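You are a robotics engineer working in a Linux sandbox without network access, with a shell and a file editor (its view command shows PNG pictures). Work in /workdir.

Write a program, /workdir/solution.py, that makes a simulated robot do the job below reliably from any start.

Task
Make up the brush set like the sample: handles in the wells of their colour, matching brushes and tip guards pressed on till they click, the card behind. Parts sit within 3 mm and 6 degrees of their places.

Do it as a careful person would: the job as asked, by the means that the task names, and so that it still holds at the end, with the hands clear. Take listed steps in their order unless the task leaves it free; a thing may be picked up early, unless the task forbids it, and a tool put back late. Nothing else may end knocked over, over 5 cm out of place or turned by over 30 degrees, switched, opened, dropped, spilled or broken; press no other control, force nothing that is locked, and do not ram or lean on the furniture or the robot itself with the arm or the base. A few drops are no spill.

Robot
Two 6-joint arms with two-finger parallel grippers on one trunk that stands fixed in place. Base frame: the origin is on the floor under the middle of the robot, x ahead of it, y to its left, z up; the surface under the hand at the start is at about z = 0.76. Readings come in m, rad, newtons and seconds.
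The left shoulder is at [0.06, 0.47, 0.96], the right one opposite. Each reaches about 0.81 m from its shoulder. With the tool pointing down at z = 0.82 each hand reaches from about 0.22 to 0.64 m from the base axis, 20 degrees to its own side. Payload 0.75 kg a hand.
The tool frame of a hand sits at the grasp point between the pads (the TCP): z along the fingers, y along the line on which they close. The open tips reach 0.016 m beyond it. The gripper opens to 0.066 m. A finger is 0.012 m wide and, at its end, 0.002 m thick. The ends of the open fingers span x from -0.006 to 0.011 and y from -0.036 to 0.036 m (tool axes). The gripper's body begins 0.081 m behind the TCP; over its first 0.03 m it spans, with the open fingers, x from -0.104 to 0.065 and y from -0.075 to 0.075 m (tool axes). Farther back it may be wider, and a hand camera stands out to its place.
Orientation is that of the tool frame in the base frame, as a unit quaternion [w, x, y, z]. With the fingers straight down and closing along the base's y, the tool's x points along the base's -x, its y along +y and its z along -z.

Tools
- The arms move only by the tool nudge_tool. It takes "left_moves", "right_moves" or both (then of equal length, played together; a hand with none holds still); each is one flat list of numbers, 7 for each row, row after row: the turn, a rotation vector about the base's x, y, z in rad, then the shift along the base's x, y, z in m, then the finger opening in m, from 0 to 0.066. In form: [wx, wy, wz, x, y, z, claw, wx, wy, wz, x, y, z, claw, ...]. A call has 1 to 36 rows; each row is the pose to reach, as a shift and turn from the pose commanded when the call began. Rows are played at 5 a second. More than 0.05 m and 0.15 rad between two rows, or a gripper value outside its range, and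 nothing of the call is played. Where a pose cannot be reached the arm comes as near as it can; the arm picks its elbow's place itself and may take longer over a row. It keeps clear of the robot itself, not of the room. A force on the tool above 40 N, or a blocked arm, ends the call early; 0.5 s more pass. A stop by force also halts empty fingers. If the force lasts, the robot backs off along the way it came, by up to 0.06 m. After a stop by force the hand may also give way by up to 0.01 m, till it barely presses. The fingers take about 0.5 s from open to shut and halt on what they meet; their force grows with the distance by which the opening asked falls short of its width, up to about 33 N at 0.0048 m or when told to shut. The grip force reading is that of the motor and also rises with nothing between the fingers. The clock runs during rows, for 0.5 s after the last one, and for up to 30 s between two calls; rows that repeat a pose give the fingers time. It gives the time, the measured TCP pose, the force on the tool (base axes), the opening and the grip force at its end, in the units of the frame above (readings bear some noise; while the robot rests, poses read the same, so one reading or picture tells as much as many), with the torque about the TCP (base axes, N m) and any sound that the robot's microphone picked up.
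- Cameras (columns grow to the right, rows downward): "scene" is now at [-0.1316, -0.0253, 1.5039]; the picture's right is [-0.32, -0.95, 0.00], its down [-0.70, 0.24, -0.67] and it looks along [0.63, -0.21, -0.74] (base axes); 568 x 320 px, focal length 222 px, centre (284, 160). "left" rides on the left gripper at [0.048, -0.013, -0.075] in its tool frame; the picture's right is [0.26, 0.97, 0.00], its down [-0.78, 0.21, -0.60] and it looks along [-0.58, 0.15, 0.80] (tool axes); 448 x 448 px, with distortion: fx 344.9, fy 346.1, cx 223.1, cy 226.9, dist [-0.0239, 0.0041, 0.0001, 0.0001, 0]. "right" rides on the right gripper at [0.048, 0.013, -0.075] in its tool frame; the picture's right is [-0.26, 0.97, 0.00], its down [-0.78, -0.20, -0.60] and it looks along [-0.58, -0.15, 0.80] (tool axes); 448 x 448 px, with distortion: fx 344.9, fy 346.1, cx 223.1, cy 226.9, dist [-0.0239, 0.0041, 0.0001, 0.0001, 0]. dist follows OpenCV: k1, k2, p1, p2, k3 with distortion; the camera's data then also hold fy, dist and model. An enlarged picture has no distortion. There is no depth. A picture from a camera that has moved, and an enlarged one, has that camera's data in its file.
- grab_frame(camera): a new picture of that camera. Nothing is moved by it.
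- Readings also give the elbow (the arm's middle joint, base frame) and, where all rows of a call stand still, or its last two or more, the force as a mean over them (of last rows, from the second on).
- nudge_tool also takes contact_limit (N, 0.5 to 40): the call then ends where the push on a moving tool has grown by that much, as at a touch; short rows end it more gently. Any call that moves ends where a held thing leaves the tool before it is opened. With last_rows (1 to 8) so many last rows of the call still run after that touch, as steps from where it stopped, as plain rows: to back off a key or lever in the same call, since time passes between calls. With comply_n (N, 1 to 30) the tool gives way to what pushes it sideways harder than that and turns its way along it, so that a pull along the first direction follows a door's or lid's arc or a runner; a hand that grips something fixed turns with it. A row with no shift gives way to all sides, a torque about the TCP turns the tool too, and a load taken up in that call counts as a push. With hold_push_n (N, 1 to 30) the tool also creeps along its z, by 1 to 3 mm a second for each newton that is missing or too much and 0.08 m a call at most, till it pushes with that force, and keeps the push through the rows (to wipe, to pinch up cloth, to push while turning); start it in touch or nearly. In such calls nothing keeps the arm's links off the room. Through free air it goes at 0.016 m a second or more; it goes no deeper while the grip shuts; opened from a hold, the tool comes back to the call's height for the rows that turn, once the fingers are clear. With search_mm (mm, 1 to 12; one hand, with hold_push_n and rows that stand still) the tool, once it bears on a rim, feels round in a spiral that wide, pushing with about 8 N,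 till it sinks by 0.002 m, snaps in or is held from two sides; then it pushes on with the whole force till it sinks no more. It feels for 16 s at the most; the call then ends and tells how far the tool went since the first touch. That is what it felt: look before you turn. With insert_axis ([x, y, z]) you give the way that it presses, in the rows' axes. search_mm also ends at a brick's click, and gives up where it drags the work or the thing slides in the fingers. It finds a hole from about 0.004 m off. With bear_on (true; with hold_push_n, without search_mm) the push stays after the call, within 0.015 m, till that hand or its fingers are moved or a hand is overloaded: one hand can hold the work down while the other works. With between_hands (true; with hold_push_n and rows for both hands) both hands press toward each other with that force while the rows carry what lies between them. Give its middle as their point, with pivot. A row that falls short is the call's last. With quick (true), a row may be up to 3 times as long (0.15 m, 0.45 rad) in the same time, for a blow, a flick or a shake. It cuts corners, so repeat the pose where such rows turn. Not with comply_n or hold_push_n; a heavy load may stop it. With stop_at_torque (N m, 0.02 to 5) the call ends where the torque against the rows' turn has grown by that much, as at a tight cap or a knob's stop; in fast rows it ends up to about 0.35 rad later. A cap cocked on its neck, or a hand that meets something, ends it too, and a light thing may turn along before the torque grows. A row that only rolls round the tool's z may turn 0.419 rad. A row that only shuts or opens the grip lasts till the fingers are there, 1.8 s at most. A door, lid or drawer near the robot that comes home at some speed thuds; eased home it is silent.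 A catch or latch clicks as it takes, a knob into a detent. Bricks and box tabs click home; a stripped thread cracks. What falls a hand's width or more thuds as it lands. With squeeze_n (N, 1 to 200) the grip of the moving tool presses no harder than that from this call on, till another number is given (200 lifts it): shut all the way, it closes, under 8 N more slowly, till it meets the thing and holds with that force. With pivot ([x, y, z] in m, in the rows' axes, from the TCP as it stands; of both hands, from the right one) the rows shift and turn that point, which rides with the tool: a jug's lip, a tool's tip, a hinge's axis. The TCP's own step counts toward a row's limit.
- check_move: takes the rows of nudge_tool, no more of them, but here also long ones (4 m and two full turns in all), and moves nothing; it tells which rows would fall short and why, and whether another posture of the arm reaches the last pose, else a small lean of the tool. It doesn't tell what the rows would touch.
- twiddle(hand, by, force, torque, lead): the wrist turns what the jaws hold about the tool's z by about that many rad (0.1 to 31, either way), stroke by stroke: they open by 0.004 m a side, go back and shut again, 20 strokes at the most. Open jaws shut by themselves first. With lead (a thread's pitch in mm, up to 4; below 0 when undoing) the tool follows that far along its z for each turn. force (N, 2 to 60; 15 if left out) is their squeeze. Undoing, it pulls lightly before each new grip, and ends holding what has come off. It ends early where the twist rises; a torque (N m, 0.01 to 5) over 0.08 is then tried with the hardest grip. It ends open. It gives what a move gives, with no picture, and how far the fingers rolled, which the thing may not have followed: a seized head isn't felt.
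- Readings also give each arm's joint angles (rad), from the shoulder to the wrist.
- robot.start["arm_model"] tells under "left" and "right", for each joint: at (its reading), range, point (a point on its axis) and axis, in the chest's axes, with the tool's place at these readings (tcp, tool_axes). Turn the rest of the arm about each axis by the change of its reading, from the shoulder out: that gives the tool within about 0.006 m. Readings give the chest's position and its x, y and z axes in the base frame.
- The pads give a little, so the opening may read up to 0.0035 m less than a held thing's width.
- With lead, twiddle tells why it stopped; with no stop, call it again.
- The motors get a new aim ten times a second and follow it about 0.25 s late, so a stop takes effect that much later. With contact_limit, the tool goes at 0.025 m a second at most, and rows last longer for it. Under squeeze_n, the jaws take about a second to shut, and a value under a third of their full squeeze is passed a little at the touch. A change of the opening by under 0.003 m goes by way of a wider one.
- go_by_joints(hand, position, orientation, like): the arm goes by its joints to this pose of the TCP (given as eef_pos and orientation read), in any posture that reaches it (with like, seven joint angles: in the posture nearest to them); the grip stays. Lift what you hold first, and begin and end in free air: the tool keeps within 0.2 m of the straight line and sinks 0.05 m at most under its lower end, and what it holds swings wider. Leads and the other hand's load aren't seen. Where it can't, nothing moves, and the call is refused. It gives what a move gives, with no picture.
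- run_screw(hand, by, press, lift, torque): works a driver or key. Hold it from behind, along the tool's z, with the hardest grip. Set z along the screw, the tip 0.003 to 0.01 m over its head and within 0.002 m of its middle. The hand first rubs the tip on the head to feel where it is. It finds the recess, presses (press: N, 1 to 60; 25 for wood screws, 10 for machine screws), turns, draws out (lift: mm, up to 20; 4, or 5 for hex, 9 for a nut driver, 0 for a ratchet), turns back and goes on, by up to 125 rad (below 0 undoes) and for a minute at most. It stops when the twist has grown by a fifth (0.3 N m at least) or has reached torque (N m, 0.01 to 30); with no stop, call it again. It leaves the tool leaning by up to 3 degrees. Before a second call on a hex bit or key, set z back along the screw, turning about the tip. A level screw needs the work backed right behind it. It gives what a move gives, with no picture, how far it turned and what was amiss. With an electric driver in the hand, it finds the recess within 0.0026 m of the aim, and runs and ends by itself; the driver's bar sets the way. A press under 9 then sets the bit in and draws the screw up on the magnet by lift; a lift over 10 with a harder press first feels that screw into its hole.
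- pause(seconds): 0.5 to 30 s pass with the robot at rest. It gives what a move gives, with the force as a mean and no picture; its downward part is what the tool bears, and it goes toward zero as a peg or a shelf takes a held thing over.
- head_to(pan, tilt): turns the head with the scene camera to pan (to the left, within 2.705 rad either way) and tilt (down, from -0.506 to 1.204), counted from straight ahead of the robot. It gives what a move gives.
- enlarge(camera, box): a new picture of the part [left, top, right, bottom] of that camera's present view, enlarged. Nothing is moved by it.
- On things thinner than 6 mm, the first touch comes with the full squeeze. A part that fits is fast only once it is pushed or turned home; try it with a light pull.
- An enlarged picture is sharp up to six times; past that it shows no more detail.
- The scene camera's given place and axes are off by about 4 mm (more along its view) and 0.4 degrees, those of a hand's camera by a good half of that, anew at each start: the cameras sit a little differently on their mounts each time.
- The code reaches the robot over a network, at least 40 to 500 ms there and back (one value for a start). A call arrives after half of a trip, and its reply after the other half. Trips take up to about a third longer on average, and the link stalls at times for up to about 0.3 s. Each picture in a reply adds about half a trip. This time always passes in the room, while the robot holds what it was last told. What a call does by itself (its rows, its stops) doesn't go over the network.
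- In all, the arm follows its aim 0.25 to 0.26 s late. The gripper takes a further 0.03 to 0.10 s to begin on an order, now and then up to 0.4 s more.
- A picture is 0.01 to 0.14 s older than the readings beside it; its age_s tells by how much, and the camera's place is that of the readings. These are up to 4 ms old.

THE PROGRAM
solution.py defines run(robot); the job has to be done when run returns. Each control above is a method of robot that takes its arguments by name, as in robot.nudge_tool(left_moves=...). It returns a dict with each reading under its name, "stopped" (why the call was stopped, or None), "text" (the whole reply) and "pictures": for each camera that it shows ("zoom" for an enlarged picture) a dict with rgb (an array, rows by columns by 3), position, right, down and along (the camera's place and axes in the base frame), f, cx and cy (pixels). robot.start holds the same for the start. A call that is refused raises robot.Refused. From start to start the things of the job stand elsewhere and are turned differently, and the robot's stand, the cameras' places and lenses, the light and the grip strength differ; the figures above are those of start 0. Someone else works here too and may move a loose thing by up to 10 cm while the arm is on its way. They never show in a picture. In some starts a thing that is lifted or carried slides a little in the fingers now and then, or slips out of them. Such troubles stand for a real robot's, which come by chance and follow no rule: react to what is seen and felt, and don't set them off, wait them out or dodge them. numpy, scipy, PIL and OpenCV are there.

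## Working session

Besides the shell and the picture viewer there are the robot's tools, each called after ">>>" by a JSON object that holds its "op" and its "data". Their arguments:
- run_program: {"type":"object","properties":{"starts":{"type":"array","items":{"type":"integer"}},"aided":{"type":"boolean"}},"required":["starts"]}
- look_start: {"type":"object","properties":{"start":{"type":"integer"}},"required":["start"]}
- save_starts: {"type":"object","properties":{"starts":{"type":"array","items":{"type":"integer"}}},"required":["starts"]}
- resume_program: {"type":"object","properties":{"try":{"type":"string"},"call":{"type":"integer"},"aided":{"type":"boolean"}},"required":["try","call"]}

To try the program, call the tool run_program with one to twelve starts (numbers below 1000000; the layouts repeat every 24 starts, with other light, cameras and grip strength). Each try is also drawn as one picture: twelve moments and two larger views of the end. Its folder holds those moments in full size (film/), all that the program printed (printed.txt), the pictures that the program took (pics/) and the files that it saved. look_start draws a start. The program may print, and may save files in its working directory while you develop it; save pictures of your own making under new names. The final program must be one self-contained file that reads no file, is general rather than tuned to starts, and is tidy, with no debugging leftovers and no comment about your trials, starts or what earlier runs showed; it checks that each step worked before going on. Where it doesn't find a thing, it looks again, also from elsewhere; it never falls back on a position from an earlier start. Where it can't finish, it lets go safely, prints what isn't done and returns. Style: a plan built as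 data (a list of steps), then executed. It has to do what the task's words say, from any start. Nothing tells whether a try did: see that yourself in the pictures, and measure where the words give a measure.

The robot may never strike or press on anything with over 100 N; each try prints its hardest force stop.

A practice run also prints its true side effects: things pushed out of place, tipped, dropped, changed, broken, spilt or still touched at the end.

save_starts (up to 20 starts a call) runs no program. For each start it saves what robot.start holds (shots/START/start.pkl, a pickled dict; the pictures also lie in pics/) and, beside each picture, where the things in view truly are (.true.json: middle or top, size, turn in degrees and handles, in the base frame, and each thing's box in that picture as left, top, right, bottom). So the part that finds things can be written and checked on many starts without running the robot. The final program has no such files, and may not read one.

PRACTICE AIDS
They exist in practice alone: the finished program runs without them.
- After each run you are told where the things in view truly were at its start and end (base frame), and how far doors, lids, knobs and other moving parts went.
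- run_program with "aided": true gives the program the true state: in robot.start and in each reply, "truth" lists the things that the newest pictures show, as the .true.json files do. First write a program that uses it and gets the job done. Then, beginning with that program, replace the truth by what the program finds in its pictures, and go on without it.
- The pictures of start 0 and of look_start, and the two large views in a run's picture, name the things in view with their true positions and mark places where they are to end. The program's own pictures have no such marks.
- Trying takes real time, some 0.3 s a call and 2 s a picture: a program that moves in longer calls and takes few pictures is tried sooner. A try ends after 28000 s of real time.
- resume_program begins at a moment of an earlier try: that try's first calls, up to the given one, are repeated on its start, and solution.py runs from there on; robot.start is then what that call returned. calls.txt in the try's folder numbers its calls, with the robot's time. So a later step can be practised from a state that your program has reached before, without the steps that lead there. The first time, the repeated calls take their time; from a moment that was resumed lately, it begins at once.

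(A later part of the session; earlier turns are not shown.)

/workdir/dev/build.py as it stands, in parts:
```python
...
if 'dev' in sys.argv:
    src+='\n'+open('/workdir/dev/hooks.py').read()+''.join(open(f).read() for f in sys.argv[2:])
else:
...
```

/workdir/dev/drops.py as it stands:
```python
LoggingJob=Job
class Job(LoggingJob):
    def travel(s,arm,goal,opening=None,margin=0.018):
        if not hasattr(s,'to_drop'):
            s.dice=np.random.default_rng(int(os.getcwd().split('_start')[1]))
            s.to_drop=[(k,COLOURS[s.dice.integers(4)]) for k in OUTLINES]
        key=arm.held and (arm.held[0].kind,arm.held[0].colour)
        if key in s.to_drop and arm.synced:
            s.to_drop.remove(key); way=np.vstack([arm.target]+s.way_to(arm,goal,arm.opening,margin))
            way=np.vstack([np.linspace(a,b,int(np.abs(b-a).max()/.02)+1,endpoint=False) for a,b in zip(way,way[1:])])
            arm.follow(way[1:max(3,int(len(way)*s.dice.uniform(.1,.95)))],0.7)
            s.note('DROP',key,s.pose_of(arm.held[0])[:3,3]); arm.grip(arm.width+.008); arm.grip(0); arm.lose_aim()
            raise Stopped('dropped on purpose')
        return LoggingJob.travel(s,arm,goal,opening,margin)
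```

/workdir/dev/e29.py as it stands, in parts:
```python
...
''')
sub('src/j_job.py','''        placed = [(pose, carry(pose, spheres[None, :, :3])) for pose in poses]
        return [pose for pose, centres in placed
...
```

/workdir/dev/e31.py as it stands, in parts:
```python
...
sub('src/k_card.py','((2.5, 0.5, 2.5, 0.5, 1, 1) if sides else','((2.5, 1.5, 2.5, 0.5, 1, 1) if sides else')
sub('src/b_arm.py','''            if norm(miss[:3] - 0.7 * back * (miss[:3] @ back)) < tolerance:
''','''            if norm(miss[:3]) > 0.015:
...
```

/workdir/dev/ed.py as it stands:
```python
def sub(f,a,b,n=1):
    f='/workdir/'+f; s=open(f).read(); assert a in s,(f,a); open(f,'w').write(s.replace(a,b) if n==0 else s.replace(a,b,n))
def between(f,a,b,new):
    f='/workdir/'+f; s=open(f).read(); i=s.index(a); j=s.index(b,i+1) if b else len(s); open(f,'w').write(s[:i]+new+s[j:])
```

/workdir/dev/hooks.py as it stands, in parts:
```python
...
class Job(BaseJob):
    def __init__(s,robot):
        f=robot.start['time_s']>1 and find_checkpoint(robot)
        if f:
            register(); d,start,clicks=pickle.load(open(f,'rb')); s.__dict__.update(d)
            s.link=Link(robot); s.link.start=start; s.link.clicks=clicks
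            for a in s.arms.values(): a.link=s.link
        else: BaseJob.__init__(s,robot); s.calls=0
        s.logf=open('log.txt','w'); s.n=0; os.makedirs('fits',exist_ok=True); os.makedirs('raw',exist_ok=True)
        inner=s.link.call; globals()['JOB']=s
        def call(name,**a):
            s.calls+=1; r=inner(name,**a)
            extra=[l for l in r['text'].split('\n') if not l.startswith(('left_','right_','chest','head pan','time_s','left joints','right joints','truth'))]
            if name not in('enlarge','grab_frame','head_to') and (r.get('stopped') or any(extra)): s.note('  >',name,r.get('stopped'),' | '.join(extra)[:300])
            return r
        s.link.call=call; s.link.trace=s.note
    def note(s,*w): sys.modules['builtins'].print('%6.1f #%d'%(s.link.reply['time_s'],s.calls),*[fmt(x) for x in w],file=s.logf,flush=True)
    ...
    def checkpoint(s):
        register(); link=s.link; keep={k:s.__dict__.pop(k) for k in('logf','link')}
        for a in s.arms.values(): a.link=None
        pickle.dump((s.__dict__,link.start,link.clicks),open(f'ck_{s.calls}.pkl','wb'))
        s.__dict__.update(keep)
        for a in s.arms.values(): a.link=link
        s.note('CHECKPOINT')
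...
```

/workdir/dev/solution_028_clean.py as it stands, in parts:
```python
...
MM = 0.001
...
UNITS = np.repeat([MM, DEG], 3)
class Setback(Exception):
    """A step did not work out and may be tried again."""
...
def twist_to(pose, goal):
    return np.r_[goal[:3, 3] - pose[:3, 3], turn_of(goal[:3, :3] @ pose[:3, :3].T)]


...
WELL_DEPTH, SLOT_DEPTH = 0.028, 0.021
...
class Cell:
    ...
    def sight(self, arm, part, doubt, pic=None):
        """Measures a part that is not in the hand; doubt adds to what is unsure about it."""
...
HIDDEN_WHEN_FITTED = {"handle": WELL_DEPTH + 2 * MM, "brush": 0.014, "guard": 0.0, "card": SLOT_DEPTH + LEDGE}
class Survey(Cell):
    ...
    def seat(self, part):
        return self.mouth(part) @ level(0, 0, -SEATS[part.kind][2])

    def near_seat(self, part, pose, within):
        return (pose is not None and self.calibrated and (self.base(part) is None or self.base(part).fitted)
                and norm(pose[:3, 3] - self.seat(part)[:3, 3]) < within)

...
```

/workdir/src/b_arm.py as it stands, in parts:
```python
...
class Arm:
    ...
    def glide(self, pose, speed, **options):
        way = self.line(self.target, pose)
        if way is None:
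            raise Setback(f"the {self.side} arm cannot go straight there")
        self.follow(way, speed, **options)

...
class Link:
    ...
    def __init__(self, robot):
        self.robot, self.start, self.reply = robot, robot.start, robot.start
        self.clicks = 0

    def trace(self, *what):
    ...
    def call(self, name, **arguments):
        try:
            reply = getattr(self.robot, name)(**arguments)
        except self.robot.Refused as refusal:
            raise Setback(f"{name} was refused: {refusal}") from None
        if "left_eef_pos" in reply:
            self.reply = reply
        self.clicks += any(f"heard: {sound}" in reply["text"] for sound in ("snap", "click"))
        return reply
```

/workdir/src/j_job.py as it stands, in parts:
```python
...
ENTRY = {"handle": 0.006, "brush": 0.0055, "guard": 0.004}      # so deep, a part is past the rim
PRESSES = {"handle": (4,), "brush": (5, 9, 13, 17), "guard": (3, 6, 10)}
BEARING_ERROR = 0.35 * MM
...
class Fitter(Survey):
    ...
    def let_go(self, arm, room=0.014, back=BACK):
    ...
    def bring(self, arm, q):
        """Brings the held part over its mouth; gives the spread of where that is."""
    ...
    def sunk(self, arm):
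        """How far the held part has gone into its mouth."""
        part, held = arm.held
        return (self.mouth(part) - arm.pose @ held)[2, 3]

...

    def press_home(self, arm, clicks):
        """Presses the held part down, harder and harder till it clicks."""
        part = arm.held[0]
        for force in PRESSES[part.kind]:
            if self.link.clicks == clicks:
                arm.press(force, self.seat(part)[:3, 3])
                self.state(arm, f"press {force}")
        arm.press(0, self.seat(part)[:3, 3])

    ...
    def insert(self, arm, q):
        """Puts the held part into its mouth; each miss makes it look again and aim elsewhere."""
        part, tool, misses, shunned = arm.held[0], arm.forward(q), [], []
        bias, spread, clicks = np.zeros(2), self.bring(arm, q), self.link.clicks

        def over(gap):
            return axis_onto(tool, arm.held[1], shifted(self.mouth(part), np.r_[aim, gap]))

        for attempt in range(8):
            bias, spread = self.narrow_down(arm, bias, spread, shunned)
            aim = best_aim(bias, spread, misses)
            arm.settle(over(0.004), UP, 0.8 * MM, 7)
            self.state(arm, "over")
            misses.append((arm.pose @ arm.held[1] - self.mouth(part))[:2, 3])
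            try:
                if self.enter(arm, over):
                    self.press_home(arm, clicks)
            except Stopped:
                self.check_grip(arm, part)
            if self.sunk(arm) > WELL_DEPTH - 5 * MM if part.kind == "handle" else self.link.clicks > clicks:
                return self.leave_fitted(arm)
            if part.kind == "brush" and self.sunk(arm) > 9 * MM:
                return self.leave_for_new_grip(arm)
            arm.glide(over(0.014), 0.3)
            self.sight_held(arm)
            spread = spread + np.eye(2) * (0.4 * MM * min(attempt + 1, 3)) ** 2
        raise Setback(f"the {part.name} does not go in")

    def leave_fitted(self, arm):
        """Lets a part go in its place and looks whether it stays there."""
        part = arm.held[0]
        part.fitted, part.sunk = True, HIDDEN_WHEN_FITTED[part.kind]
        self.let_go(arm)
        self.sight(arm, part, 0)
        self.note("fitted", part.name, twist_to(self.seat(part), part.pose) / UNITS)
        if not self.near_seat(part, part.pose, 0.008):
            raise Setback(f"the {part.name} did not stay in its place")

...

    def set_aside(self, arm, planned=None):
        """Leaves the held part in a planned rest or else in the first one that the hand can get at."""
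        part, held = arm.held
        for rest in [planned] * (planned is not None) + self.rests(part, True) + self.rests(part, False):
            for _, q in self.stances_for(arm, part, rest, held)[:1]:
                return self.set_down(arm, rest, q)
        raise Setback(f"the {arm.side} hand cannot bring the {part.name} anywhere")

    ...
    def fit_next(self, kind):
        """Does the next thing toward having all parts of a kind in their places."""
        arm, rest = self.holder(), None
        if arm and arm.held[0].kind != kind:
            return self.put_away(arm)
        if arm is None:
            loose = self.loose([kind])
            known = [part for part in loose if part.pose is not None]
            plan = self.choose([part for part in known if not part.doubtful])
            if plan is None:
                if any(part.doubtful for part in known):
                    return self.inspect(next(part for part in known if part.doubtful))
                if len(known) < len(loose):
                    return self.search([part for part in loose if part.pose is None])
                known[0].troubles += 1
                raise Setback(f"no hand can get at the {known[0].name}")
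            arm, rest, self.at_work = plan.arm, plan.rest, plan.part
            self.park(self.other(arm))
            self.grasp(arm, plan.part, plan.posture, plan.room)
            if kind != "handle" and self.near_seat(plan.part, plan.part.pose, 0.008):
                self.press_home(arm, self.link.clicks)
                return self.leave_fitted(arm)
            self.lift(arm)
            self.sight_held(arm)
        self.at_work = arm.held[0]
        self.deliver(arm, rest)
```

```bash
cd /workdir && cat src/i_survey.py
```

```text
# ---------------------------------------------------------------- knowing where things are

HEAD = {"pan": -0.2, "tilt": 0.95}
TILES = [np.array([(x, y, z) for x, z in ((0.24, TABLE), (0.56, TABLE + 0.13)) for y in (left, left - 0.38)])
         for left in (0.36, 0.04, -0.3)]
SHARED_AREA = np.array([0.32, -0.1]), np.array([0.46, 0.12])       # where both hands reach

# What a part goes on, the height of that one's mouth, and how deep it goes.
SEATS = {"handle": (None, 0.0, WELL_DEPTH), "brush": ("handle", 0.08, 0.014),
         "guard": ("brush", 0.134, 0.008), "card": (None, 0.0, SLOT_DEPTH)}
HIDDEN_WHEN_FITTED = {"handle": WELL_DEPTH + 2 * MM, "brush": 0.014, "guard": 0.0, "card": SLOT_DEPTH + LEDGE}


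class Survey(Cell):

    def __init__(self, robot):
        super().__init__(robot)
        self.spots = []

    def base(self, part):
        return self.parts.get((SEATS[part.kind][0], part.colour))

    def mouth(self, part):
        """Where the lower end of a part enters what it goes on."""
        if part.kind == "card":
            return self.stand @ level(0, SLOT_Y, -LEDGE)
        if part.kind == "handle":
            return self.stand @ level(*WELLS[part.colour])
        return self.base(part).pose @ level(0, 0, SEATS[part.kind][1])

    def seat(self, part):
        return self.mouth(part) @ level(0, 0, -SEATS[part.kind][2])

    def near_seat(self, part, pose, within):
        return (pose is not None and self.calibrated and (self.base(part) is None or self.base(part).fitted)
                and norm(pose[:3, 3] - self.seat(part)[:3, 3]) < within)

    def loose(self, kinds=tuple(OUTLINES)):
        held = [arm.held[0] for arm in self.arms.values() if arm.held]
        return [p for p in self.parts.values() if p.kind in kinds and not p.fitted and p not in held]

    def survey(self):
        """Parks the hands, looks over the bench and brings all places up to date."""
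        if self.scene_pose is None:
            for arm in self.arms.values():
                arm.jump(PARK)
            self.link.call("head_to", **HEAD)
            self.picture("scene")
        for arm in self.arms.values():
            self.park(arm)
        tiles = [self.picture("scene", corners, 6) for corners in TILES]
        if not self.near_seat(self.card, self.card.pose, 0.01):      # in its slot, the card hides the wells
            self.locate_stand(tiles)
        self.check_fitted()
        if self.card in self.loose(["card"]):
            self.locate_card(tiles)
        missing = [part for part in self.loose() if not self.left_on_seat(part)]
        for part in missing:
            part.pose = None
        self.locate_parts(tiles, missing)
        self.note_fixtures()
        self.find_spots(tiles[0])
        for pic in tiles:  # dev
            self.drawn(self.screened(pic, pic.pose[:3, 3] + 10), None, None, "tile")

    def locate_stand(self, tiles):
        filled = [colour for colour in COLOURS if self.parts["handle", colour].fitted]
        score, pose = max((find_stand(pic, filled) for pic in tiles), key=lambda found: found[0])
        self.note("stand score", score)
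        if score < 1.0:
            raise Setback("the stand is not to be seen")
        if self.calibrated and norm(twist_to(self.stand, pose) / UNITS) < 6:
            pose = self.stand
        pic = self.picture("scene", carry(pose, [*circle(0.11, (0, 0, 0), 8), UP * 0.06]), 6)
        seen = self.fit_set(pic, pose)
        seen = level(*pic.at_height(pic.project(seen[:3, 3]), STAND_TOP), yaw_of(seen))
        if not self.calibrated or norm(twist_to(self.stand, seen) / UNITS) > 2.5:
            self.move_stand(seen)

    def check_fitted(self):
        """Looks whether the handles, brushes and guards that have been fitted are still in their places."""
        fitted = [part for part in self.parts.values() if part.fitted and part is not self.card]
        if fitted:
            pic = self.picture("scene", carry(self.stand, [*circle(0.11, (0, 0, 0), 8), UP * 0.22]), 6)
            for part in fitted:
                part.pose, part.spread = self.seat(part), upright_spread(MM, MM, 0.5 * DEG)
            for part in fitted:
                self.note("shows", part.name, self.shows_on_seat(pic, part))
                if self.base(part) and not self.base(part).fitted or self.shows_on_seat(pic, part) < 0.35:
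                    print(f"the {part.name} is not in its place")
                    part.fitted = False

    def shows_on_seat(self, pic, part):
        """How well a part shows in its place, from 0 to 1; a half where other things hide that."""
        seat = self.seat(part)
        low, high = {"handle": (0.045, 0.075), "brush": (0.018, 0.03), "guard": (0.005, 0.012)}[part.kind]
        marks = carry(seat, np.linspace(UP * low, UP * high, 8))
        own = [other for other in self.parts.values() if other.colour == part.colour]
        if self.screened(pic, marks.mean(0), own).shows(pic.project(marks)).mean() < 0.8:
            return 0.5
        share = colour_share(pic, part.colour, grid((-0.004,) * 2, (0.005,) * 2, MM, 0)[:, :, None] + marks).max()
        return min(share, 0.2 + bristly(pic, part, seat)) if part.kind == "brush" else share

    def left_on_seat(self, part):
        """Whether a part that was last seen over its place is now found sitting there."""
        if not self.near_seat(part, part.pose, 0.06):
            return False
        if self.shows_on_seat(self.picture("scene", part.surround(self.seat(part), 0.12), 6), part) < 0.7:
            return False
        part.pose, part.spread = self.seat(part), upright_spread(MM, 2 * MM, DEG)
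        part.sunk, part.fitted, part.doubtful = HIDDEN_WHEN_FITTED[part.kind], part.kind == "handle", False
        return True

    def locate_card(self, pics):
        """Looks for the nearest loose card. Unseen, it counts as where it was, till that is found wrong."""
        card = self.card
        if not self.near_seat(card, card.pose, 0.01):
            found = [(pose[0, 3] - 0.2 * overlap, pose) for pic in pics for overlap, pose in find_cards(pic, card)]
            _, card.pose = min(found, key=cost_of, default=(0, None if card.troubles else card.pose))
            card.sunk = SOCKET["card"][0]

    def without_known(self, pic, sought):
        """The picture with all that is known to be there, and has a colour, marked as covered."""
        bodies = [carry(self.stand, circle(RING_OUTER + 4 * MM, well, 12)) for well in WELLS.values()]
        for part in self.parts.values():
            if part not in sought and part.pose is not None:
                pose = self.pose_of(part)
                bodies.append(carry(pose, part.corners(0.06)) if part is self.card else part.surround(pose, 3 * MM))
        return pic.behind(bodies)

    def locate_parts(self, pics, sought, around=None):
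        """Looks for parts in pictures, the bigger ones first; all over the bench or around a point."""
        pics = [self.without_known(pic, sought) for pic in pics]
        for colour in {part.colour for part in sought}:
            seen = [Patch(pic, outline) for pic in pics for outline in patches(pic, pic.mask(colour), 0.02, 40, 2600)]
            for part in (part for part in sought if part.colour == colour):
                ways = [(*explain(patch, part), patch.pic) for patch in seen]
                ways = [way for way in ways if way[0] > 0.45
                        and all(norm(part.middle(way[1]) - place) > 0.012 for place in part.not_at)
                        and (around is None or norm(part.middle(way[1]) - around) < 0.04)]
                if ways:
                    _, part.pose, part.sunk, pic = max(ways, key=lambda way: way[0])
                    part.spread = seen_spread(pic, part, part.pose)
                    part.doubtful = not upright(part.pose) or part.troubles > 0
                    seen = [patch for patch in seen
                            if norm(patch.pic.project(part.middle(part.pose)) - patch.middle)
                            > 0.012 * patch.pic.scale(part.pose[:3, 3])]
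                    self.note("found", part.name, part.pose[:3, 3], upright(part.pose), part.sunk, max(way[0] for way in ways))

    def note_socket(self, part):
        """Notes whether there is a socket where a part stands."""
        if part.kind in SOCKET and upright(part.pose) and part.pose[2, 3] < STAND_TOP:
            self.sockets = [socket for socket in self.sockets if norm((socket[0] - part.pose)[:2, 3]) > 0.02]
            if part.sunk:
                self.sockets.append((level(*part.pose[:2, 3], BOARD), (0, 0, part.sunk), SOCKET[part.kind][1]))

    def note_fixtures(self):
        """Notes the sockets that parts stand in, and how far back the work reaches."""
        standing = [part for part in self.loose() if part.pose is not None]
        for part in standing:
            self.note_socket(part)
        depths = [part.pose[0, 3] + (0.125 if part is self.card else 0.09)
                  for part in standing + [self.card] if part.pose is not None]
        self.clutter = max(depths + [self.stand[0, 3] + 0.13, self.clutter or 0])

    def find_spots(self, pic):
        """Some bare places, apart from each other, where one hand can leave a part for the other."""
        places, room = bare_spots(pic, *SHARED_AREA)
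        gap = gaps(self.things(), places[:, None] + UP * 0.01, 0)
        far = np.max([np.linalg.norm((places - arm.shoulder)[:, :2], axis=1) for arm in self.arms.values()], 0)
        cost = far + 2 * np.maximum(0.05 - gap, 0) + 3 * np.maximum(0.028 - room, 0)
        self.spots = []
        for place in places[[i for i in np.argsort(cost) if gap[i] > 0.018]]:
            if len(self.spots) < 5 and all(norm(place - spot) > 0.035 for spot in self.spots):
                self.spots.append(place)
        self.note("spots", *self.spots)

    def clear_views(self, arm, part, distance):
        """Rated postures from which a hand's camera sees a part, each with the way that it looks."""
        middle, eye, out = part.middle(part.pose), self.eye(arm.side), []
        marks = part.surround(part.pose, 2 * MM)
        for cost, q in self.viewpoints(arm, middle, distance, range(-80, 81, 20), (0, 15, 30)):
            tool = arm.forward(q)
            eye.pose = tool @ arm.mount
            view = self.screened(eye.behind(finger_bodies(tool, FULL_OPEN)), middle, [part])
            shown = view.shows(view.project(marks), 10).mean()
            out.append((0.2 * cost - 4 * shown, unit(middle - eye.pose[:3, 3]), q))
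        return out

    def inspect(self, part):
        """Looks at a part from close by and from two sides, to tell how it rests."""
        options = [(arm, self.clear_views(arm, part, 0.19)) for arm in self.arms.values()]
        arm, views = min(options, key=lambda option: min((view[0] for view in option[1]), default=99))
        if not views:
            raise Setback(f"no hand can look at the {part.name}")
        self.park(self.other(arm))
        _, first, q = min(views, key=lambda view: view[0] + 2 * view[1][2] + abs(view[1] @ part.pose[:3, 2]))
        self.travel(arm, q, FULL_OPEN)
        middle = part.middle(part.pose)
        pic = self.picture(arm.side, middle + circle(0.1 if part.kind == "brush" else 0.06, (0, 0, 0), 8), 2)
        part.pose = None
        self.locate_parts([pic], [part], middle)
        if part.pose is None:
            part.not_at.append(middle)
            raise Setback(f"the {part.name} is not where it seemed to be")
        self.tell_ends(pic, part)
        self.travel(arm, min(views, key=lambda view: view[0] + 6 * max(view[1] @ first, 0.75))[2])
        self.sight(arm, part, upright_spread(MM, MM, DEG))
        part.doubtful = False

    def tell_ends(self, pic, part):
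        """Fits a part to a picture; if it lies, either way round."""
        poses = [part.pose]
        if not upright(part.pose) and part.kind != "brush":
            poses.append(part.pose @ level(0, 0, part.drums[0][1]) @ frame(about(1, np.pi)))
        fits = [self.fit(pic, part, pose, seen_spread(pic, part, pose), part.sunk) for pose in poses]
        if not any(fits):
            raise Setback(f"cannot tell how the {part.name} rests")
        part.pose, part.spread, _ = max(filter(None, fits), key=lambda seen: groove(pic, seen.pose)
                                        if part.kind == "handle" else seen.share)

    def search(self, parts):
        """Looks for parts that the head's camera does not see with the hands' cameras."""
        for side, y in (("right", self.stand[1, 3]), ("left", self.stand[1, 3] + 0.1), ("right", -0.42),
                        ("left", 0.2), ("right", -0.58)):
            arm = self.arms[side]
            for x in (0.46, 0.34):
                for _, q in self.viewpoints(arm, np.array([x, y, BOARD]), 0.36, (0, -20, 20), (0, 10, 20, 30))[:1]:
                    self.park(self.other(arm))
                    self.travel(arm, q, FULL_OPEN, 0.03)
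                    if self.card in parts:
                        self.locate_card([self.picture(side)])
                    else:
                        self.locate_parts([self.picture(side)], parts)
                    if any(part.pose is not None for part in parts):
                        return
        raise Setback(f"the {parts[0].name} is not to be found")
```

```bash
cd /workdir && cat dev/ed.py && cat > dev/p70.py <<'EOF'
from ed import *
sub('src/b_arm.py','''        self.clicks = 0
''','''        self.fast = None          # by the last such sound: whether a part has clicked home or come off again
''')
sub('src/b_arm.py','''        self.clicks += any(f"heard: {sound}" in reply["text"] for sound in ("snap", "click"))
''','''        for sound in reply["text"].partition("heard:")[2].partition("\\n")[0].split(","):
            self.fast = {"snap": True, "click": True, "pop": False}.get(sound.strip(), self.fast)
''')
sub('src/j_job.py','''    def press_home(self, arm, clicks):''','''    def press_home(self, arm):''')
sub('src/j_job.py','''            if self.link.clicks == clicks:
''','''            if not self.link.fast:
''')
sub('src/j_job.py','''        bias, spread, clicks = np.zeros(2), self.bring(arm, q), self.link.clicks
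''','''        bias, spread, self.link.fast = np.zeros(2), self.bring(arm, q), None
''')
sub('src/j_job.py','''                    self.press_home(arm, clicks)
''','''                    self.press_home(arm)
''')
between('src/j_job.py','''            if self.sunk(arm) > WELL_DEPTH - 5 * MM if part.kind''','''            arm.glide(over(0.014), 0.3)''','''            if self.sunk(arm) > LEFT_IN[part.kind] or self.link.fast is not None:
                return self.leave_in_place(arm, part.kind == "handle" or self.link.fast)
''')
between('src/j_job.py','''    def leave_fitted(self, arm):''','''    def set_aside(self, arm''','''    def leave_in_place(self, arm, home):
        """Lets a part go in its place and looks whether it stays there.

        One that is not home, or pops loose again, is later taken anew and pressed once more.
        """
        part = arm.held[0]
        part.fitted, part.sunk = bool(home), HIDDEN_WHEN_FITTED[part.kind]
        self.let_go(arm)
        part.fitted &= self.link.fast is not False
        self.sight(arm, part, 0)
        self.note("fitted" if part.fitted else "LEFT LOOSE", part.name, twist_to(self.seat(part), part.pose) / UNITS)
        if not self.near_seat(part, part.pose, 0.008):
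            raise Setback(f"the {part.name} did not stay in its place")

''')
sub('src/j_job.py','''                self.press_home(arm, self.link.clicks)
                return self.leave_fitted(arm)
''','''                self.link.fast = None
                self.press_home(arm)
                return self.leave_in_place(arm, True)
''')
sub('src/j_job.py','''PRESSES = {''','''LEFT_IN = {"handle": WELL_DEPTH - 5 * MM, "brush": 0.009, "guard": np.inf}      # so deep, it stands unheld
PRESSES = {''')
sub('dev/hooks.py','d,start,clicks=pickle','d,start,_=pickle')
sub('dev/hooks.py','; s.link.clicks=clicks','')
sub('dev/hooks.py','link.start,link.clicks)','link.start,0)')
EOF
cd dev && python3 p70.py; cd ..; grep -n "clicks\|leave_fitted\|leave_for_new" src/*.py dev/hooks.py dev/drops.py dev/moves.py; sed -n '/def insert/,/def set_aside/p' src/j_job.py; grep -h "heard" runs/030_start161/calls.txt | head -3; cat dev/build.py
```

```text
def sub(f,a,b,n=1):
    f='/workdir/'+f; s=open(f).read(); assert a in s,(f,a); open(f,'w').write(s.replace(a,b) if n==0 else s.replace(a,b,n))
def between(f,a,b,new):
    f='/workdir/'+f; s=open(f).read(); i=s.index(a); j=s.index(b,i+1) if b else len(s); open(f,'w').write(s[:i]+new+s[j:])
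src/j_job.py:304:        """Presses the held part down, harder and harder till it clicks."""
    def insert(self, arm, q):
        """Puts the held part into its mouth; each miss makes it look again and aim elsewhere."""
        part, tool, misses, shunned = arm.held[0], arm.forward(q), [], []
        bias, spread, self.link.fast = np.zeros(2), self.bring(arm, q), None

        def over(gap):
            return axis_onto(tool, arm.held[1], shifted(self.mouth(part), np.r_[aim, gap]))

        for attempt in range(8):
            bias, spread = self.narrow_down(arm, bias, spread, shunned)
            aim = best_aim(bias, spread, misses)
            arm.settle(over(0.004), UP, 0.8 * MM, 7)
            self.state(arm, "over")
            misses.append((arm.pose @ arm.held[1] - self.mouth(part))[:2, 3])
            try:
                if self.enter(arm, over):
                    self.press_home(arm)
            except Stopped:
                self.check_grip(arm, part)
            if self.sunk(arm) > LEFT_IN[part.kind] or self.link.fast is not None:
                return self.leave_in_place(arm, part.kind == "handle" or self.link.fast)
            arm.glide(over(0.014), 0.3)
            self.sight_held(arm)
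            spread = spread + np.eye(2) * (0.4 * MM * min(attempt + 1, 3)) ** 2
        raise Setback(f"the {part.name} does not go in")

    def leave_in_place(self, arm, home):
        """Lets a part go in its place and looks whether it stays there.

        One that is not home, or pops loose again, is later taken anew and pressed once more.
        """
        part = arm.held[0]
        part.fitted, part.sunk = bool(home), HIDDEN_WHEN_FITTED[part.kind]
        self.let_go(arm)
        part.fitted &= self.link.fast is not False
        self.sight(arm, part, 0)
        self.note("fitted" if part.fitted else "LEFT LOOSE", part.name, twist_to(self.seat(part), part.pose) / UNITS)
        if not self.near_seat(part, part.pose, 0.008):
            raise Setback(f"the {part.name} did not stay in its place")

    def set_aside(self, arm, planned=None):
import ast,glob,sys
HOOKS={'note','state','drawn','trace'}
src='\n'.join(open(f).read().strip('\n')+'\n\n' for f in sorted(glob.glob('/workdir/src/[a-y]_*.py'))).rstrip('\n')+'\n'
if 'dev' in sys.argv:
    src+='\n'+open('/workdir/dev/hooks.py').read()+''.join(open(f).read() for f in sys.argv[2:])
else:
    lines=src.split('\n'); drop=set()
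    for n in ast.walk(ast.parse(src)):
        if isinstance(n,ast.Expr) and isinstance(n.value,ast.Call) and getattr(n.value.func,'attr','') in HOOKS: drop|=set(range(n.lineno-1,n.end_lineno))
        if isinstance(n,ast.FunctionDef) and n.name in HOOKS: drop|=set(range(n.lineno-1,n.end_lineno+1))
    drop|={i for i,l in enumerate(lines) if l.endswith('# dev')}
    src='\n'.join(l for i,l in enumerate(lines) if i not in drop)
compile(src,'solution.py','exec'); open('/workdir/solution.py','w').write(src); print(src.count('\n'),'lines')
```

```bash
cd /workdir && cat src/e_parts.py; cat dev/t62.py; grep -n "card" runs/030_start167/log.txt | cut -c1-170 | head -60
```

```text
# ---------------------------------------------------------------- the parts

# Coloured pieces of each kind as outlines of (height, radius), in mm from the lower end.
OUTLINES = {
    "handle": [[(0, 8.2), (1.8, 10.04), (79, 10.04), (80, 9)]],
    "brush": [[(14, 6.97), (30, 6.97), (32, 5)], [(0, 2.4), (1.5, 3.88), (14, 3.88)]],
    "guard": [[(0, 5.3), (0.8, 6.06), (12.8, 6.06), (16, 2.8)]],
}
STEM = OUTLINES["handle"] + [[(80, 6.97), (96, 6.97), (98, 5)]]          # a handle with its brush on
BRISTLE_RADIUS = {"red": 7, "yellow": 10.5, "green": 14.5, "blue": 18}
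PAD_MIDDLE = 2.5 * MM


class Part:
    """A handle, brush or guard: round about its z, with the origin at its lower end."""

    def __init__(self, kind, colour, outlines=None):
        self.kind, self.colour, self.name = kind, colour, f"{colour} {kind}"
        self.pose = self.spread = None
        self.fitted = False
        self.sunk = 0.0          # how much of its lower end a socket hides
        self.doubtful = False    # whether it needs a close look before it is taken
        self.troubles = 0
        self.not_at = []         # places where a close look did not find it
        self.outlines = [np.array(outline) * MM for outline in outlines or OUTLINES[kind]]
        self.radius = self.outlines[0][:, 1].max()
        self.drums = [(o[0, 0], o[-1, 0], o[:, 1].max()) for o in self.outlines]
        if kind == "brush":
            self.drums += [(0.032, 0.134, 1.5 * MM), (0.06, 0.127, BRISTLE_RADIUS[colour] * MM)]

    def middle(self, pose):
        return carry(pose, UP * sum(self.drums[0][:2]) / 2)

    def solids(self, pose):
        return [(pose @ level(0, 0, (low + high) / 2), (0, 0, (high - low) / 2), radius)
                for low, high, radius in self.drums]

    def spheres(self):
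        return np.array([(0, 0, z, radius) for low, high, radius in self.drums
                         for z in np.linspace(low + radius / 2, high - radius / 2,
                                              int((high - low) / 0.012) + 2)])

    def bodies(self, pose):
        """What of the part stands out of its socket, as sets of points."""
        return [carry(pose, np.vstack([circle(radius + MM, (0, 0, z), 12) for z in (max(low, self.sunk), high)]))
                for low, high, radius in self.drums if high > self.sunk]

    def in_front(self, pose, eye, target):
        """Its bodies that may hide a point from an eye."""
        return [body for body in self.bodies(pose) if norm(body.mean(0) - eye) < norm(target - eye) + 0.005]

    def surround(self, pose, margin):
        """Points around the coloured pieces, to frame a picture."""
        return np.vstack([carry(pose, circle(r + margin, (0, 0, z + dz), 8))
                          for outline in self.outlines for z, r in outline for dz in (-margin, margin)])

    def hulls(self, pic, pose, above):
        """For each coloured piece, the points of its border in a picture, going clockwise."""
        out = []
        for outline in self.outlines:
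            if outline[-1, 0] > above:
                points = np.vstack([circle(r, (0, 0, max(z, above))) for z, r in outline])
                pixels = pic.project(carry(pose, points)).astype(np.float32)
                order = cv2.convexHull(pixels, returnPoints=False)[:, 0]
                out.append((points[order], pixels[order]))
        return out

    def borders(self, above):
        def borders(pic, pose):
            hulls, out = self.hulls(pic, pose, above), []
            for points, pixels in hulls:
                lengths = np.linalg.norm(np.roll(pixels, -1, 0) - pixels, axis=1)
                done = np.r_[0, np.cumsum(lengths)]
                marks = np.linspace(0, done[-1], int(np.clip(done[-1] / 3, 24, 160)))
                path = np.array([np.interp(marks, done, np.r_[c, c[0]]) for c in points.T]).T
                keep = path[:-1, 2] > (above + 0.5 * MM if above else -1)
                for other in (other for _, other in hulls if other is not pixels):
                    keep &= [cv2.pointPolygonTest(other, (float(u), float(v)), True) < -2
                             for u, v in pic.project(carry(pose, path[:-1]))]
                out.append((self.colour, path[:-1][keep], path[1:][keep]))
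            return out
        return borders


class Card:
    """The card: x along its lower edge from the middle, z up, and its print toward -y."""

    kind, colour, name, radius = "card", None, "card", 1.5 * MM
    LOW, HIGH, BAND = (-0.085, -0.0015, 0), (0.085, 0.0015, 0.115), 0.0815

    def __init__(self):
        self.pose = self.spread = None
        self.fitted, self.sunk, self.troubles = False, 0.014, 0

    def corners(self, above=0.0):
        return np.array([(x, y, z) for x in (self.LOW[0], self.HIGH[0]) for y in (self.LOW[1], self.HIGH[1])
                         for z in (above, self.HIGH[2])])

    def solids(self, pose):
        return [box(pose, self.LOW, self.HIGH)]

    def spheres(self):
        """They reach below its lower edge, as it may slide down in the fingers."""
        return np.array([(x, 0, z, 3 * MM) for x in np.linspace(-0.083, 0.083, 13)
                         for z in np.linspace(-0.02, 0.113, 8)])

    def in_front(self, pose, eye, target):
        between = np.prod(carry(inverse(pose), [eye, target])[:, 1]) < 0
        return [carry(pose, self.corners(self.sunk))] if between else []

    def surround(self, pose, margin):
        return carry(pose, self.corners() + np.sign(self.corners() - (0, 0, 0.05)) * margin)

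    def borders(self, sides):
        """Its outline in a picture, or just its top, and the lower edge of its band."""
        def borders(pic, pose):
            corners = self.corners(self.sunk)
            order = cv2.convexHull(pic.project(carry(pose, corners)).astype(np.float32), returnPoints=False)[:, 0]
            lines = [(a, b) for a, b in zip(corners[order], corners[np.roll(order, -1)])
                     if norm(b - a) > 0.01 and (max if sides else min)(a[2], b[2]) > self.BAND]
            face = np.copysign(self.HIGH[1], carry(inverse(pose), pic.pose[:3, 3])[1])
            lines.append([np.array([x, face, self.BAND]) for x in (self.LOW[0], self.HIGH[0])])
            paths = [np.linspace(a, b, int(norm(b - a) / 0.003)) for a, b in lines]
            return [(None, np.vstack([p[:-1] for p in paths]), np.vstack([p[1:] for p in paths]))]
        return borders


from devjob import *
def nb(self, sides):
    def borders(pic, pose):
        corners = self.corners(self.sunk)
        order = cv2.convexHull(pic.project(carry(pose, corners)).astype(np.float32), returnPoints=False)[:, 0]
        lines = [(a, b) for a, b in zip(corners[order], corners[np.roll(order, -1)]) if sides and a[2] != b[2]]
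        face = np.copysign(self.HIGH[1], carry(inverse(pose), pic.pose[:3, 3])[1])
        lines += [np.array([(x, face, z) for x in (self.LOW[0], self.HIGH[0])]) for z in (self.BAND, self.HIGH[2])]
        paths = [np.linspace(a, b, int(norm(b - a) / 0.003)) for a, b in lines]
        return [(None, np.vstack([p[:-1] for p in paths]), np.vstack([p[1:] for p in paths]))]
    return borders
card=Card(); rows=[]
for d in sorted(glob.glob('/workdir/runs/02[4-9]_*')+glob.glob('/workdir/runs/030*')):
    fs=sorted(glob.glob(d+'/raw/*.pkl'))[-25:]; k=0
    for f in fs:
        lab=pickle.load(open(f,'rb'))[2]
        if not lab.startswith('card'): continue
        pic,pose,_=loadraw(f)
        high=pose[2,3]>.78; standing=pose[1,3]<-.3
        sides=high or standing
        card.sunk=.014
        sp=np.diag((np.array([6,6,4,.7,.7,2] if standing else [2,2,2.5,.5,1,1] if sides else [.3,.3,2,.5,.5,.3])*UNITS)**2)
        out=[]
        for b in (card.borders(sides),nb(card,sides)):
            p,_,s=fit_edges(pic,pose,sp,b,1.5*MM); out.append((s,p))
        el=np.degrees(np.arcsin(unit(pic.pose[:3,3]-carry(pose,UP*.115))[2]))
        rows.append((standing,sides,float(lab.split()[1]),out[0][0],out[1][0],el,*(twist_to(out[0][1],out[1][1])/UNITS)[:3]))
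R=np.array(rows,float); np.save('/tmp/R.npy',R)
for st,sd in((1,1),(0,1),(0,0)):
    r=R[(R[:,0]==st)&(R[:,1]==sd)]; print(st,sd,len(r))
    for i,n in((2,'orig'),(3,'old'),(4,'new')): print('  ',n,np.percentile(r[:,i],[0,3,10,25,50,90]).round(2))
    print('   d',np.percentile(r[:,6:9],[3,50,97],axis=0).round(1).tolist())
481: 806.9 #439 MOVE card [1.7,-16.6,0.0,0.0,0.0,6.6]
482: 806.9 #439 plan card 2.879 [0.6,0.7,1.4,-0.7,1.5,2.3]
483: 818.4 #441 card [0.4961,-0.4028,0.7692] grasp [-77.2,-0.0,92.7] 45
493: 851.2 #453 TROUBLE the stand is not where it was @ fit_card>fit_card>slot_card>slot_card>fit_set
515: 889.4 #470 card seen [-1.7,1.6,1.2,-0.3,0.5,0.9] off seat [-0.1,22.0,41.7,-0.2,0.7,0.5]
516: 891.8 #471   card (0, 20, 22, 0) [-1.9 19.3 18.6] e [-0.7,-0.7,-3.5] w1.8 F [0.5,2.4,1.2] off [-8.5,17.4,17.7]
517: 898.0 #472   card (5, 6, 10, 5) [4.1 5.4 8.2] e [-0.4,-0.5,-1.8] w1.8 F [1.9,0.4,2.7] off [1.7,6.3,15.2]
521: 905.2 #476   card (5, 6, 2, 5) [3.7 5.  2.9] e [-1.1,-0.8,0.9] w1.8 F [0.0,0.2,2.0] off [1.3,6.2,10.3]
522: 906.7 #477   card (5, -4.5, 1.5, 5) [ 3.1 -1.6  2.9] e [-2.6,1.5,1.4] w1.8 F [1.5,7.7,-3.7] off [3.0,-0.1,10.3]
523: 908.1 #478   card (5, -3, -3.5, 5) [ 3.  -1.4 -2.4] e [-2.2,-0.0,1.1] w1.8 F [0.3,1.1,3.1] off [2.9,0.0,5.1]
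524: 909.3 #479   card (5, -1, -7, 5) [ 3.2 -1.6 -7.6] e [-1.6,-1.0,-0.6] w1.8 F [-1.3,-5.3,1.3] off [3.1,-0.1,-0.1]
525: 910.7 #480   card (-3.5, 0, -7, 5) [-1.7 -1.7 -2.5] e [1.8,-1.6,4.5] w1.8 F [6.9,7.7,-5.4] off [-1.0,-3.3,5.5]
526: 912.9 #481   card (-2, 0, -14, 2.5) [ -1.4  -1.5 -11.9] e [0.8,-1.5,2.1] w1.8 F [-0.1,-0.8,0.5] off [-0.7,-2.3,-7.8]
527: 915.1 #482   card (-1.5, 0, -21.0, 0) [ -1.6  -1.3 -19.3] e [0.0,-1.5,1.7] w1.8 F [-1.1,-3.3,2.7] off [-1.0,-2.0,-19.0]
528: 915.1 #483 TROUBLE the card is not where it should be @ fit_card>fit_card>slot_card>slot_card>sight_held_card>sight_card
550: 958.4 #501 TROUBLE the card is not where it should be @ fit_card>fit_card>slot_card>slot_card>sight_held_card>sight_card
604:1062.5 #554 plan card 2.905 [0.6,0.8,1.3,-0.6,1.6,2.3]
605:1073.0 #556 card [0.4957,-0.4081,0.7704] grasp [-77.2,0.0,92.7] 45
616:1119.4 #571 card seen [0.9,0.8,2.2,-0.3,0.7,1.3] off seat [-5.1,20.1,39.3,-0.2,1.0,1.2]
617:1122.0 #572   card (0, 20, 22, 0) [-1.8 18.5 20.2] e [-0.5,-2.0,-1.9] w1.8 F [-1.5,-4.9,0.0] off [-8.1,16.4,19.5]
618:1128.2 #573   card (5, 6, 10, 5) [4.9 3.8 9. ] e [1.3,-1.7,-1.0] w1.8 F [1.1,0.0,3.0] off [3.2,4.7,15.8]
621:1133.5 #576   card (5, 6, 2, 5) [5.1 7.1 1.8] e [-0.2,0.8,-0.2] w1.8 F [-0.5,0.1,2.8] off [2.0,8.4,9.2]
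622:1135.1 #577   card (5, -4.5, 1.5, 5) [ 5.5 -1.3  1.9] e [-0.4,2.7,0.4] w1.8 F [2.7,6.3,-3.9] off [5.2,0.9,9.3]
623:1136.5 #578   card (5, -3, -3.5, 5) [ 5.8 -1.2 -2.8] e [0.1,1.5,0.7] w1.8 F [0.2,0.5,1.8] off [5.4,1.0,4.8]
624:1137.7 #579   card (5, -1, -7, 5) [ 3.9 -1.1 -7.8] e [-0.4,-0.2,-0.8] w1.8 F [-2.5,-3.7,2.0] off [3.8,0.3,-0.9]
625:1139.2 #580   card (-3.5, 0, -7, 5) [-1.5 -0.2 -6.5] e [2.3,0.3,0.5] w1.8 F [5.5,6.4,-4.6] off [-1.5,-1.1,0.7]
626:1141.2 #581   card (-2, 0, -14, 2.5) [ -1.4  -1.1 -13.6] e [0.9,-0.9,0.4] w1.8 F [-1.8,-3.8,1.7] off [-0.8,-2.0,-9.9]
627:1143.3 #582   card (-1.5, 0, -21.0, 0) [ -1.8  -1.2 -21.5] e [0.2,-1.2,-0.5] w1.8 F [-2.2,-4.9,1.8] off [-1.2,-2.0,-21.5]
628:1143.3 #583 TROUBLE the card is not where it should be @ fit_card>fit_card>slot_card>slot_card>sight_held_card>sight_card
650:1191.1 #601 TROUBLE the card is not where it should be @ fit_card>fit_card>slot_card>slot_card>sight_held_card>sight_card
672:1236.1 #619 card seen [-2.7,1.4,0.5,-0.2,1.8,0.5] off seat [3.2,19.7,43.4,-0.2,-0.1,0.3]
673:1238.4 #620   card (0, 20, 22, 0) [-0.4 20.  20.1] e [-0.0,-0.2,-1.9] w1.8 F [3.2,4.3,-1.6] off [-7.4,18.5,19.8]
674:1244.6 #621   card (5, 6, 10, 5) [3.7 6.7 8.5] e [-1.1,0.3,-1.5] w1.8 F [0.6,0.9,1.8] off [0.8,7.7,15.6]
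679:1253.5 #626   card (5, 6, 2, 5) [5.2 7.5 3. ] e [-0.3,1.2,1.0] w1.8 F [1.9,1.5,2.3] off [1.9,9.0,10.5]
680:1255.1 #627   card (5, -4.5, 1.5, 5) [ 3.8 -1.3  3.4] e [-2.1,2.3,1.9] w1.8 F [2.2,6.8,-3.3] off [3.9,-0.3,10.8]
681:1256.5 #628   card (5, -3, -3.5, 5) [ 4.3 -1.5 -2.4] e [-1.4,1.1,1.1] w1.8 F [-0.5,-2.2,1.7] off [4.2,0.2,5.2]
682:1257.7 #629   card (5, -1, -7, 5) [ 3.9 -0.9 -6. ] e [-0.9,-0.1,1.0] w1.8 F [-3.1,-4.2,1.7] off [3.5,0.9,1.2]
683:1259.1 #630   card (-3.5, 0, -7, 5) [ 0.5 -0.7 -3.6] e [3.9,0.1,3.4] w1.8 F [7.3,6.6,-5.5] off [0.8,-1.6,4.1]
684:1261.3 #631   card (-2, 0, -14, 2.5) [  0.7  -1.3 -10.8] e [2.8,-0.4,3.2] w1.8 F [-1.4,-2.6,1.7] off [1.2,-1.4,-6.9]
685:1263.5 #632   card (-1.5, 0, -21.0, 0) [  0.1  -1.3 -19.3] e [1.5,-0.6,1.7] w1.8 F [-1.3,-2.9,2.4] off [0.7,-1.6,-19.0]
686:1263.5 #633 card seen [0.2,0.1,-0.1,-0.1,-0.2,0.0] off seat [0.4,-1.7,1.9,-0.3,-0.4,-0.2]
687:1264.9 #634   card (-1.5, 0, -21.0, 0) [  0.5  -1.1 -20.3] e [1.0,-0.8,0.8] w1.8 F [-3.7,-3.6,0.4] off [1.0,-1.2,-20.0]
688:1268.7 #638 card corners [-0.8,-0.2]
```

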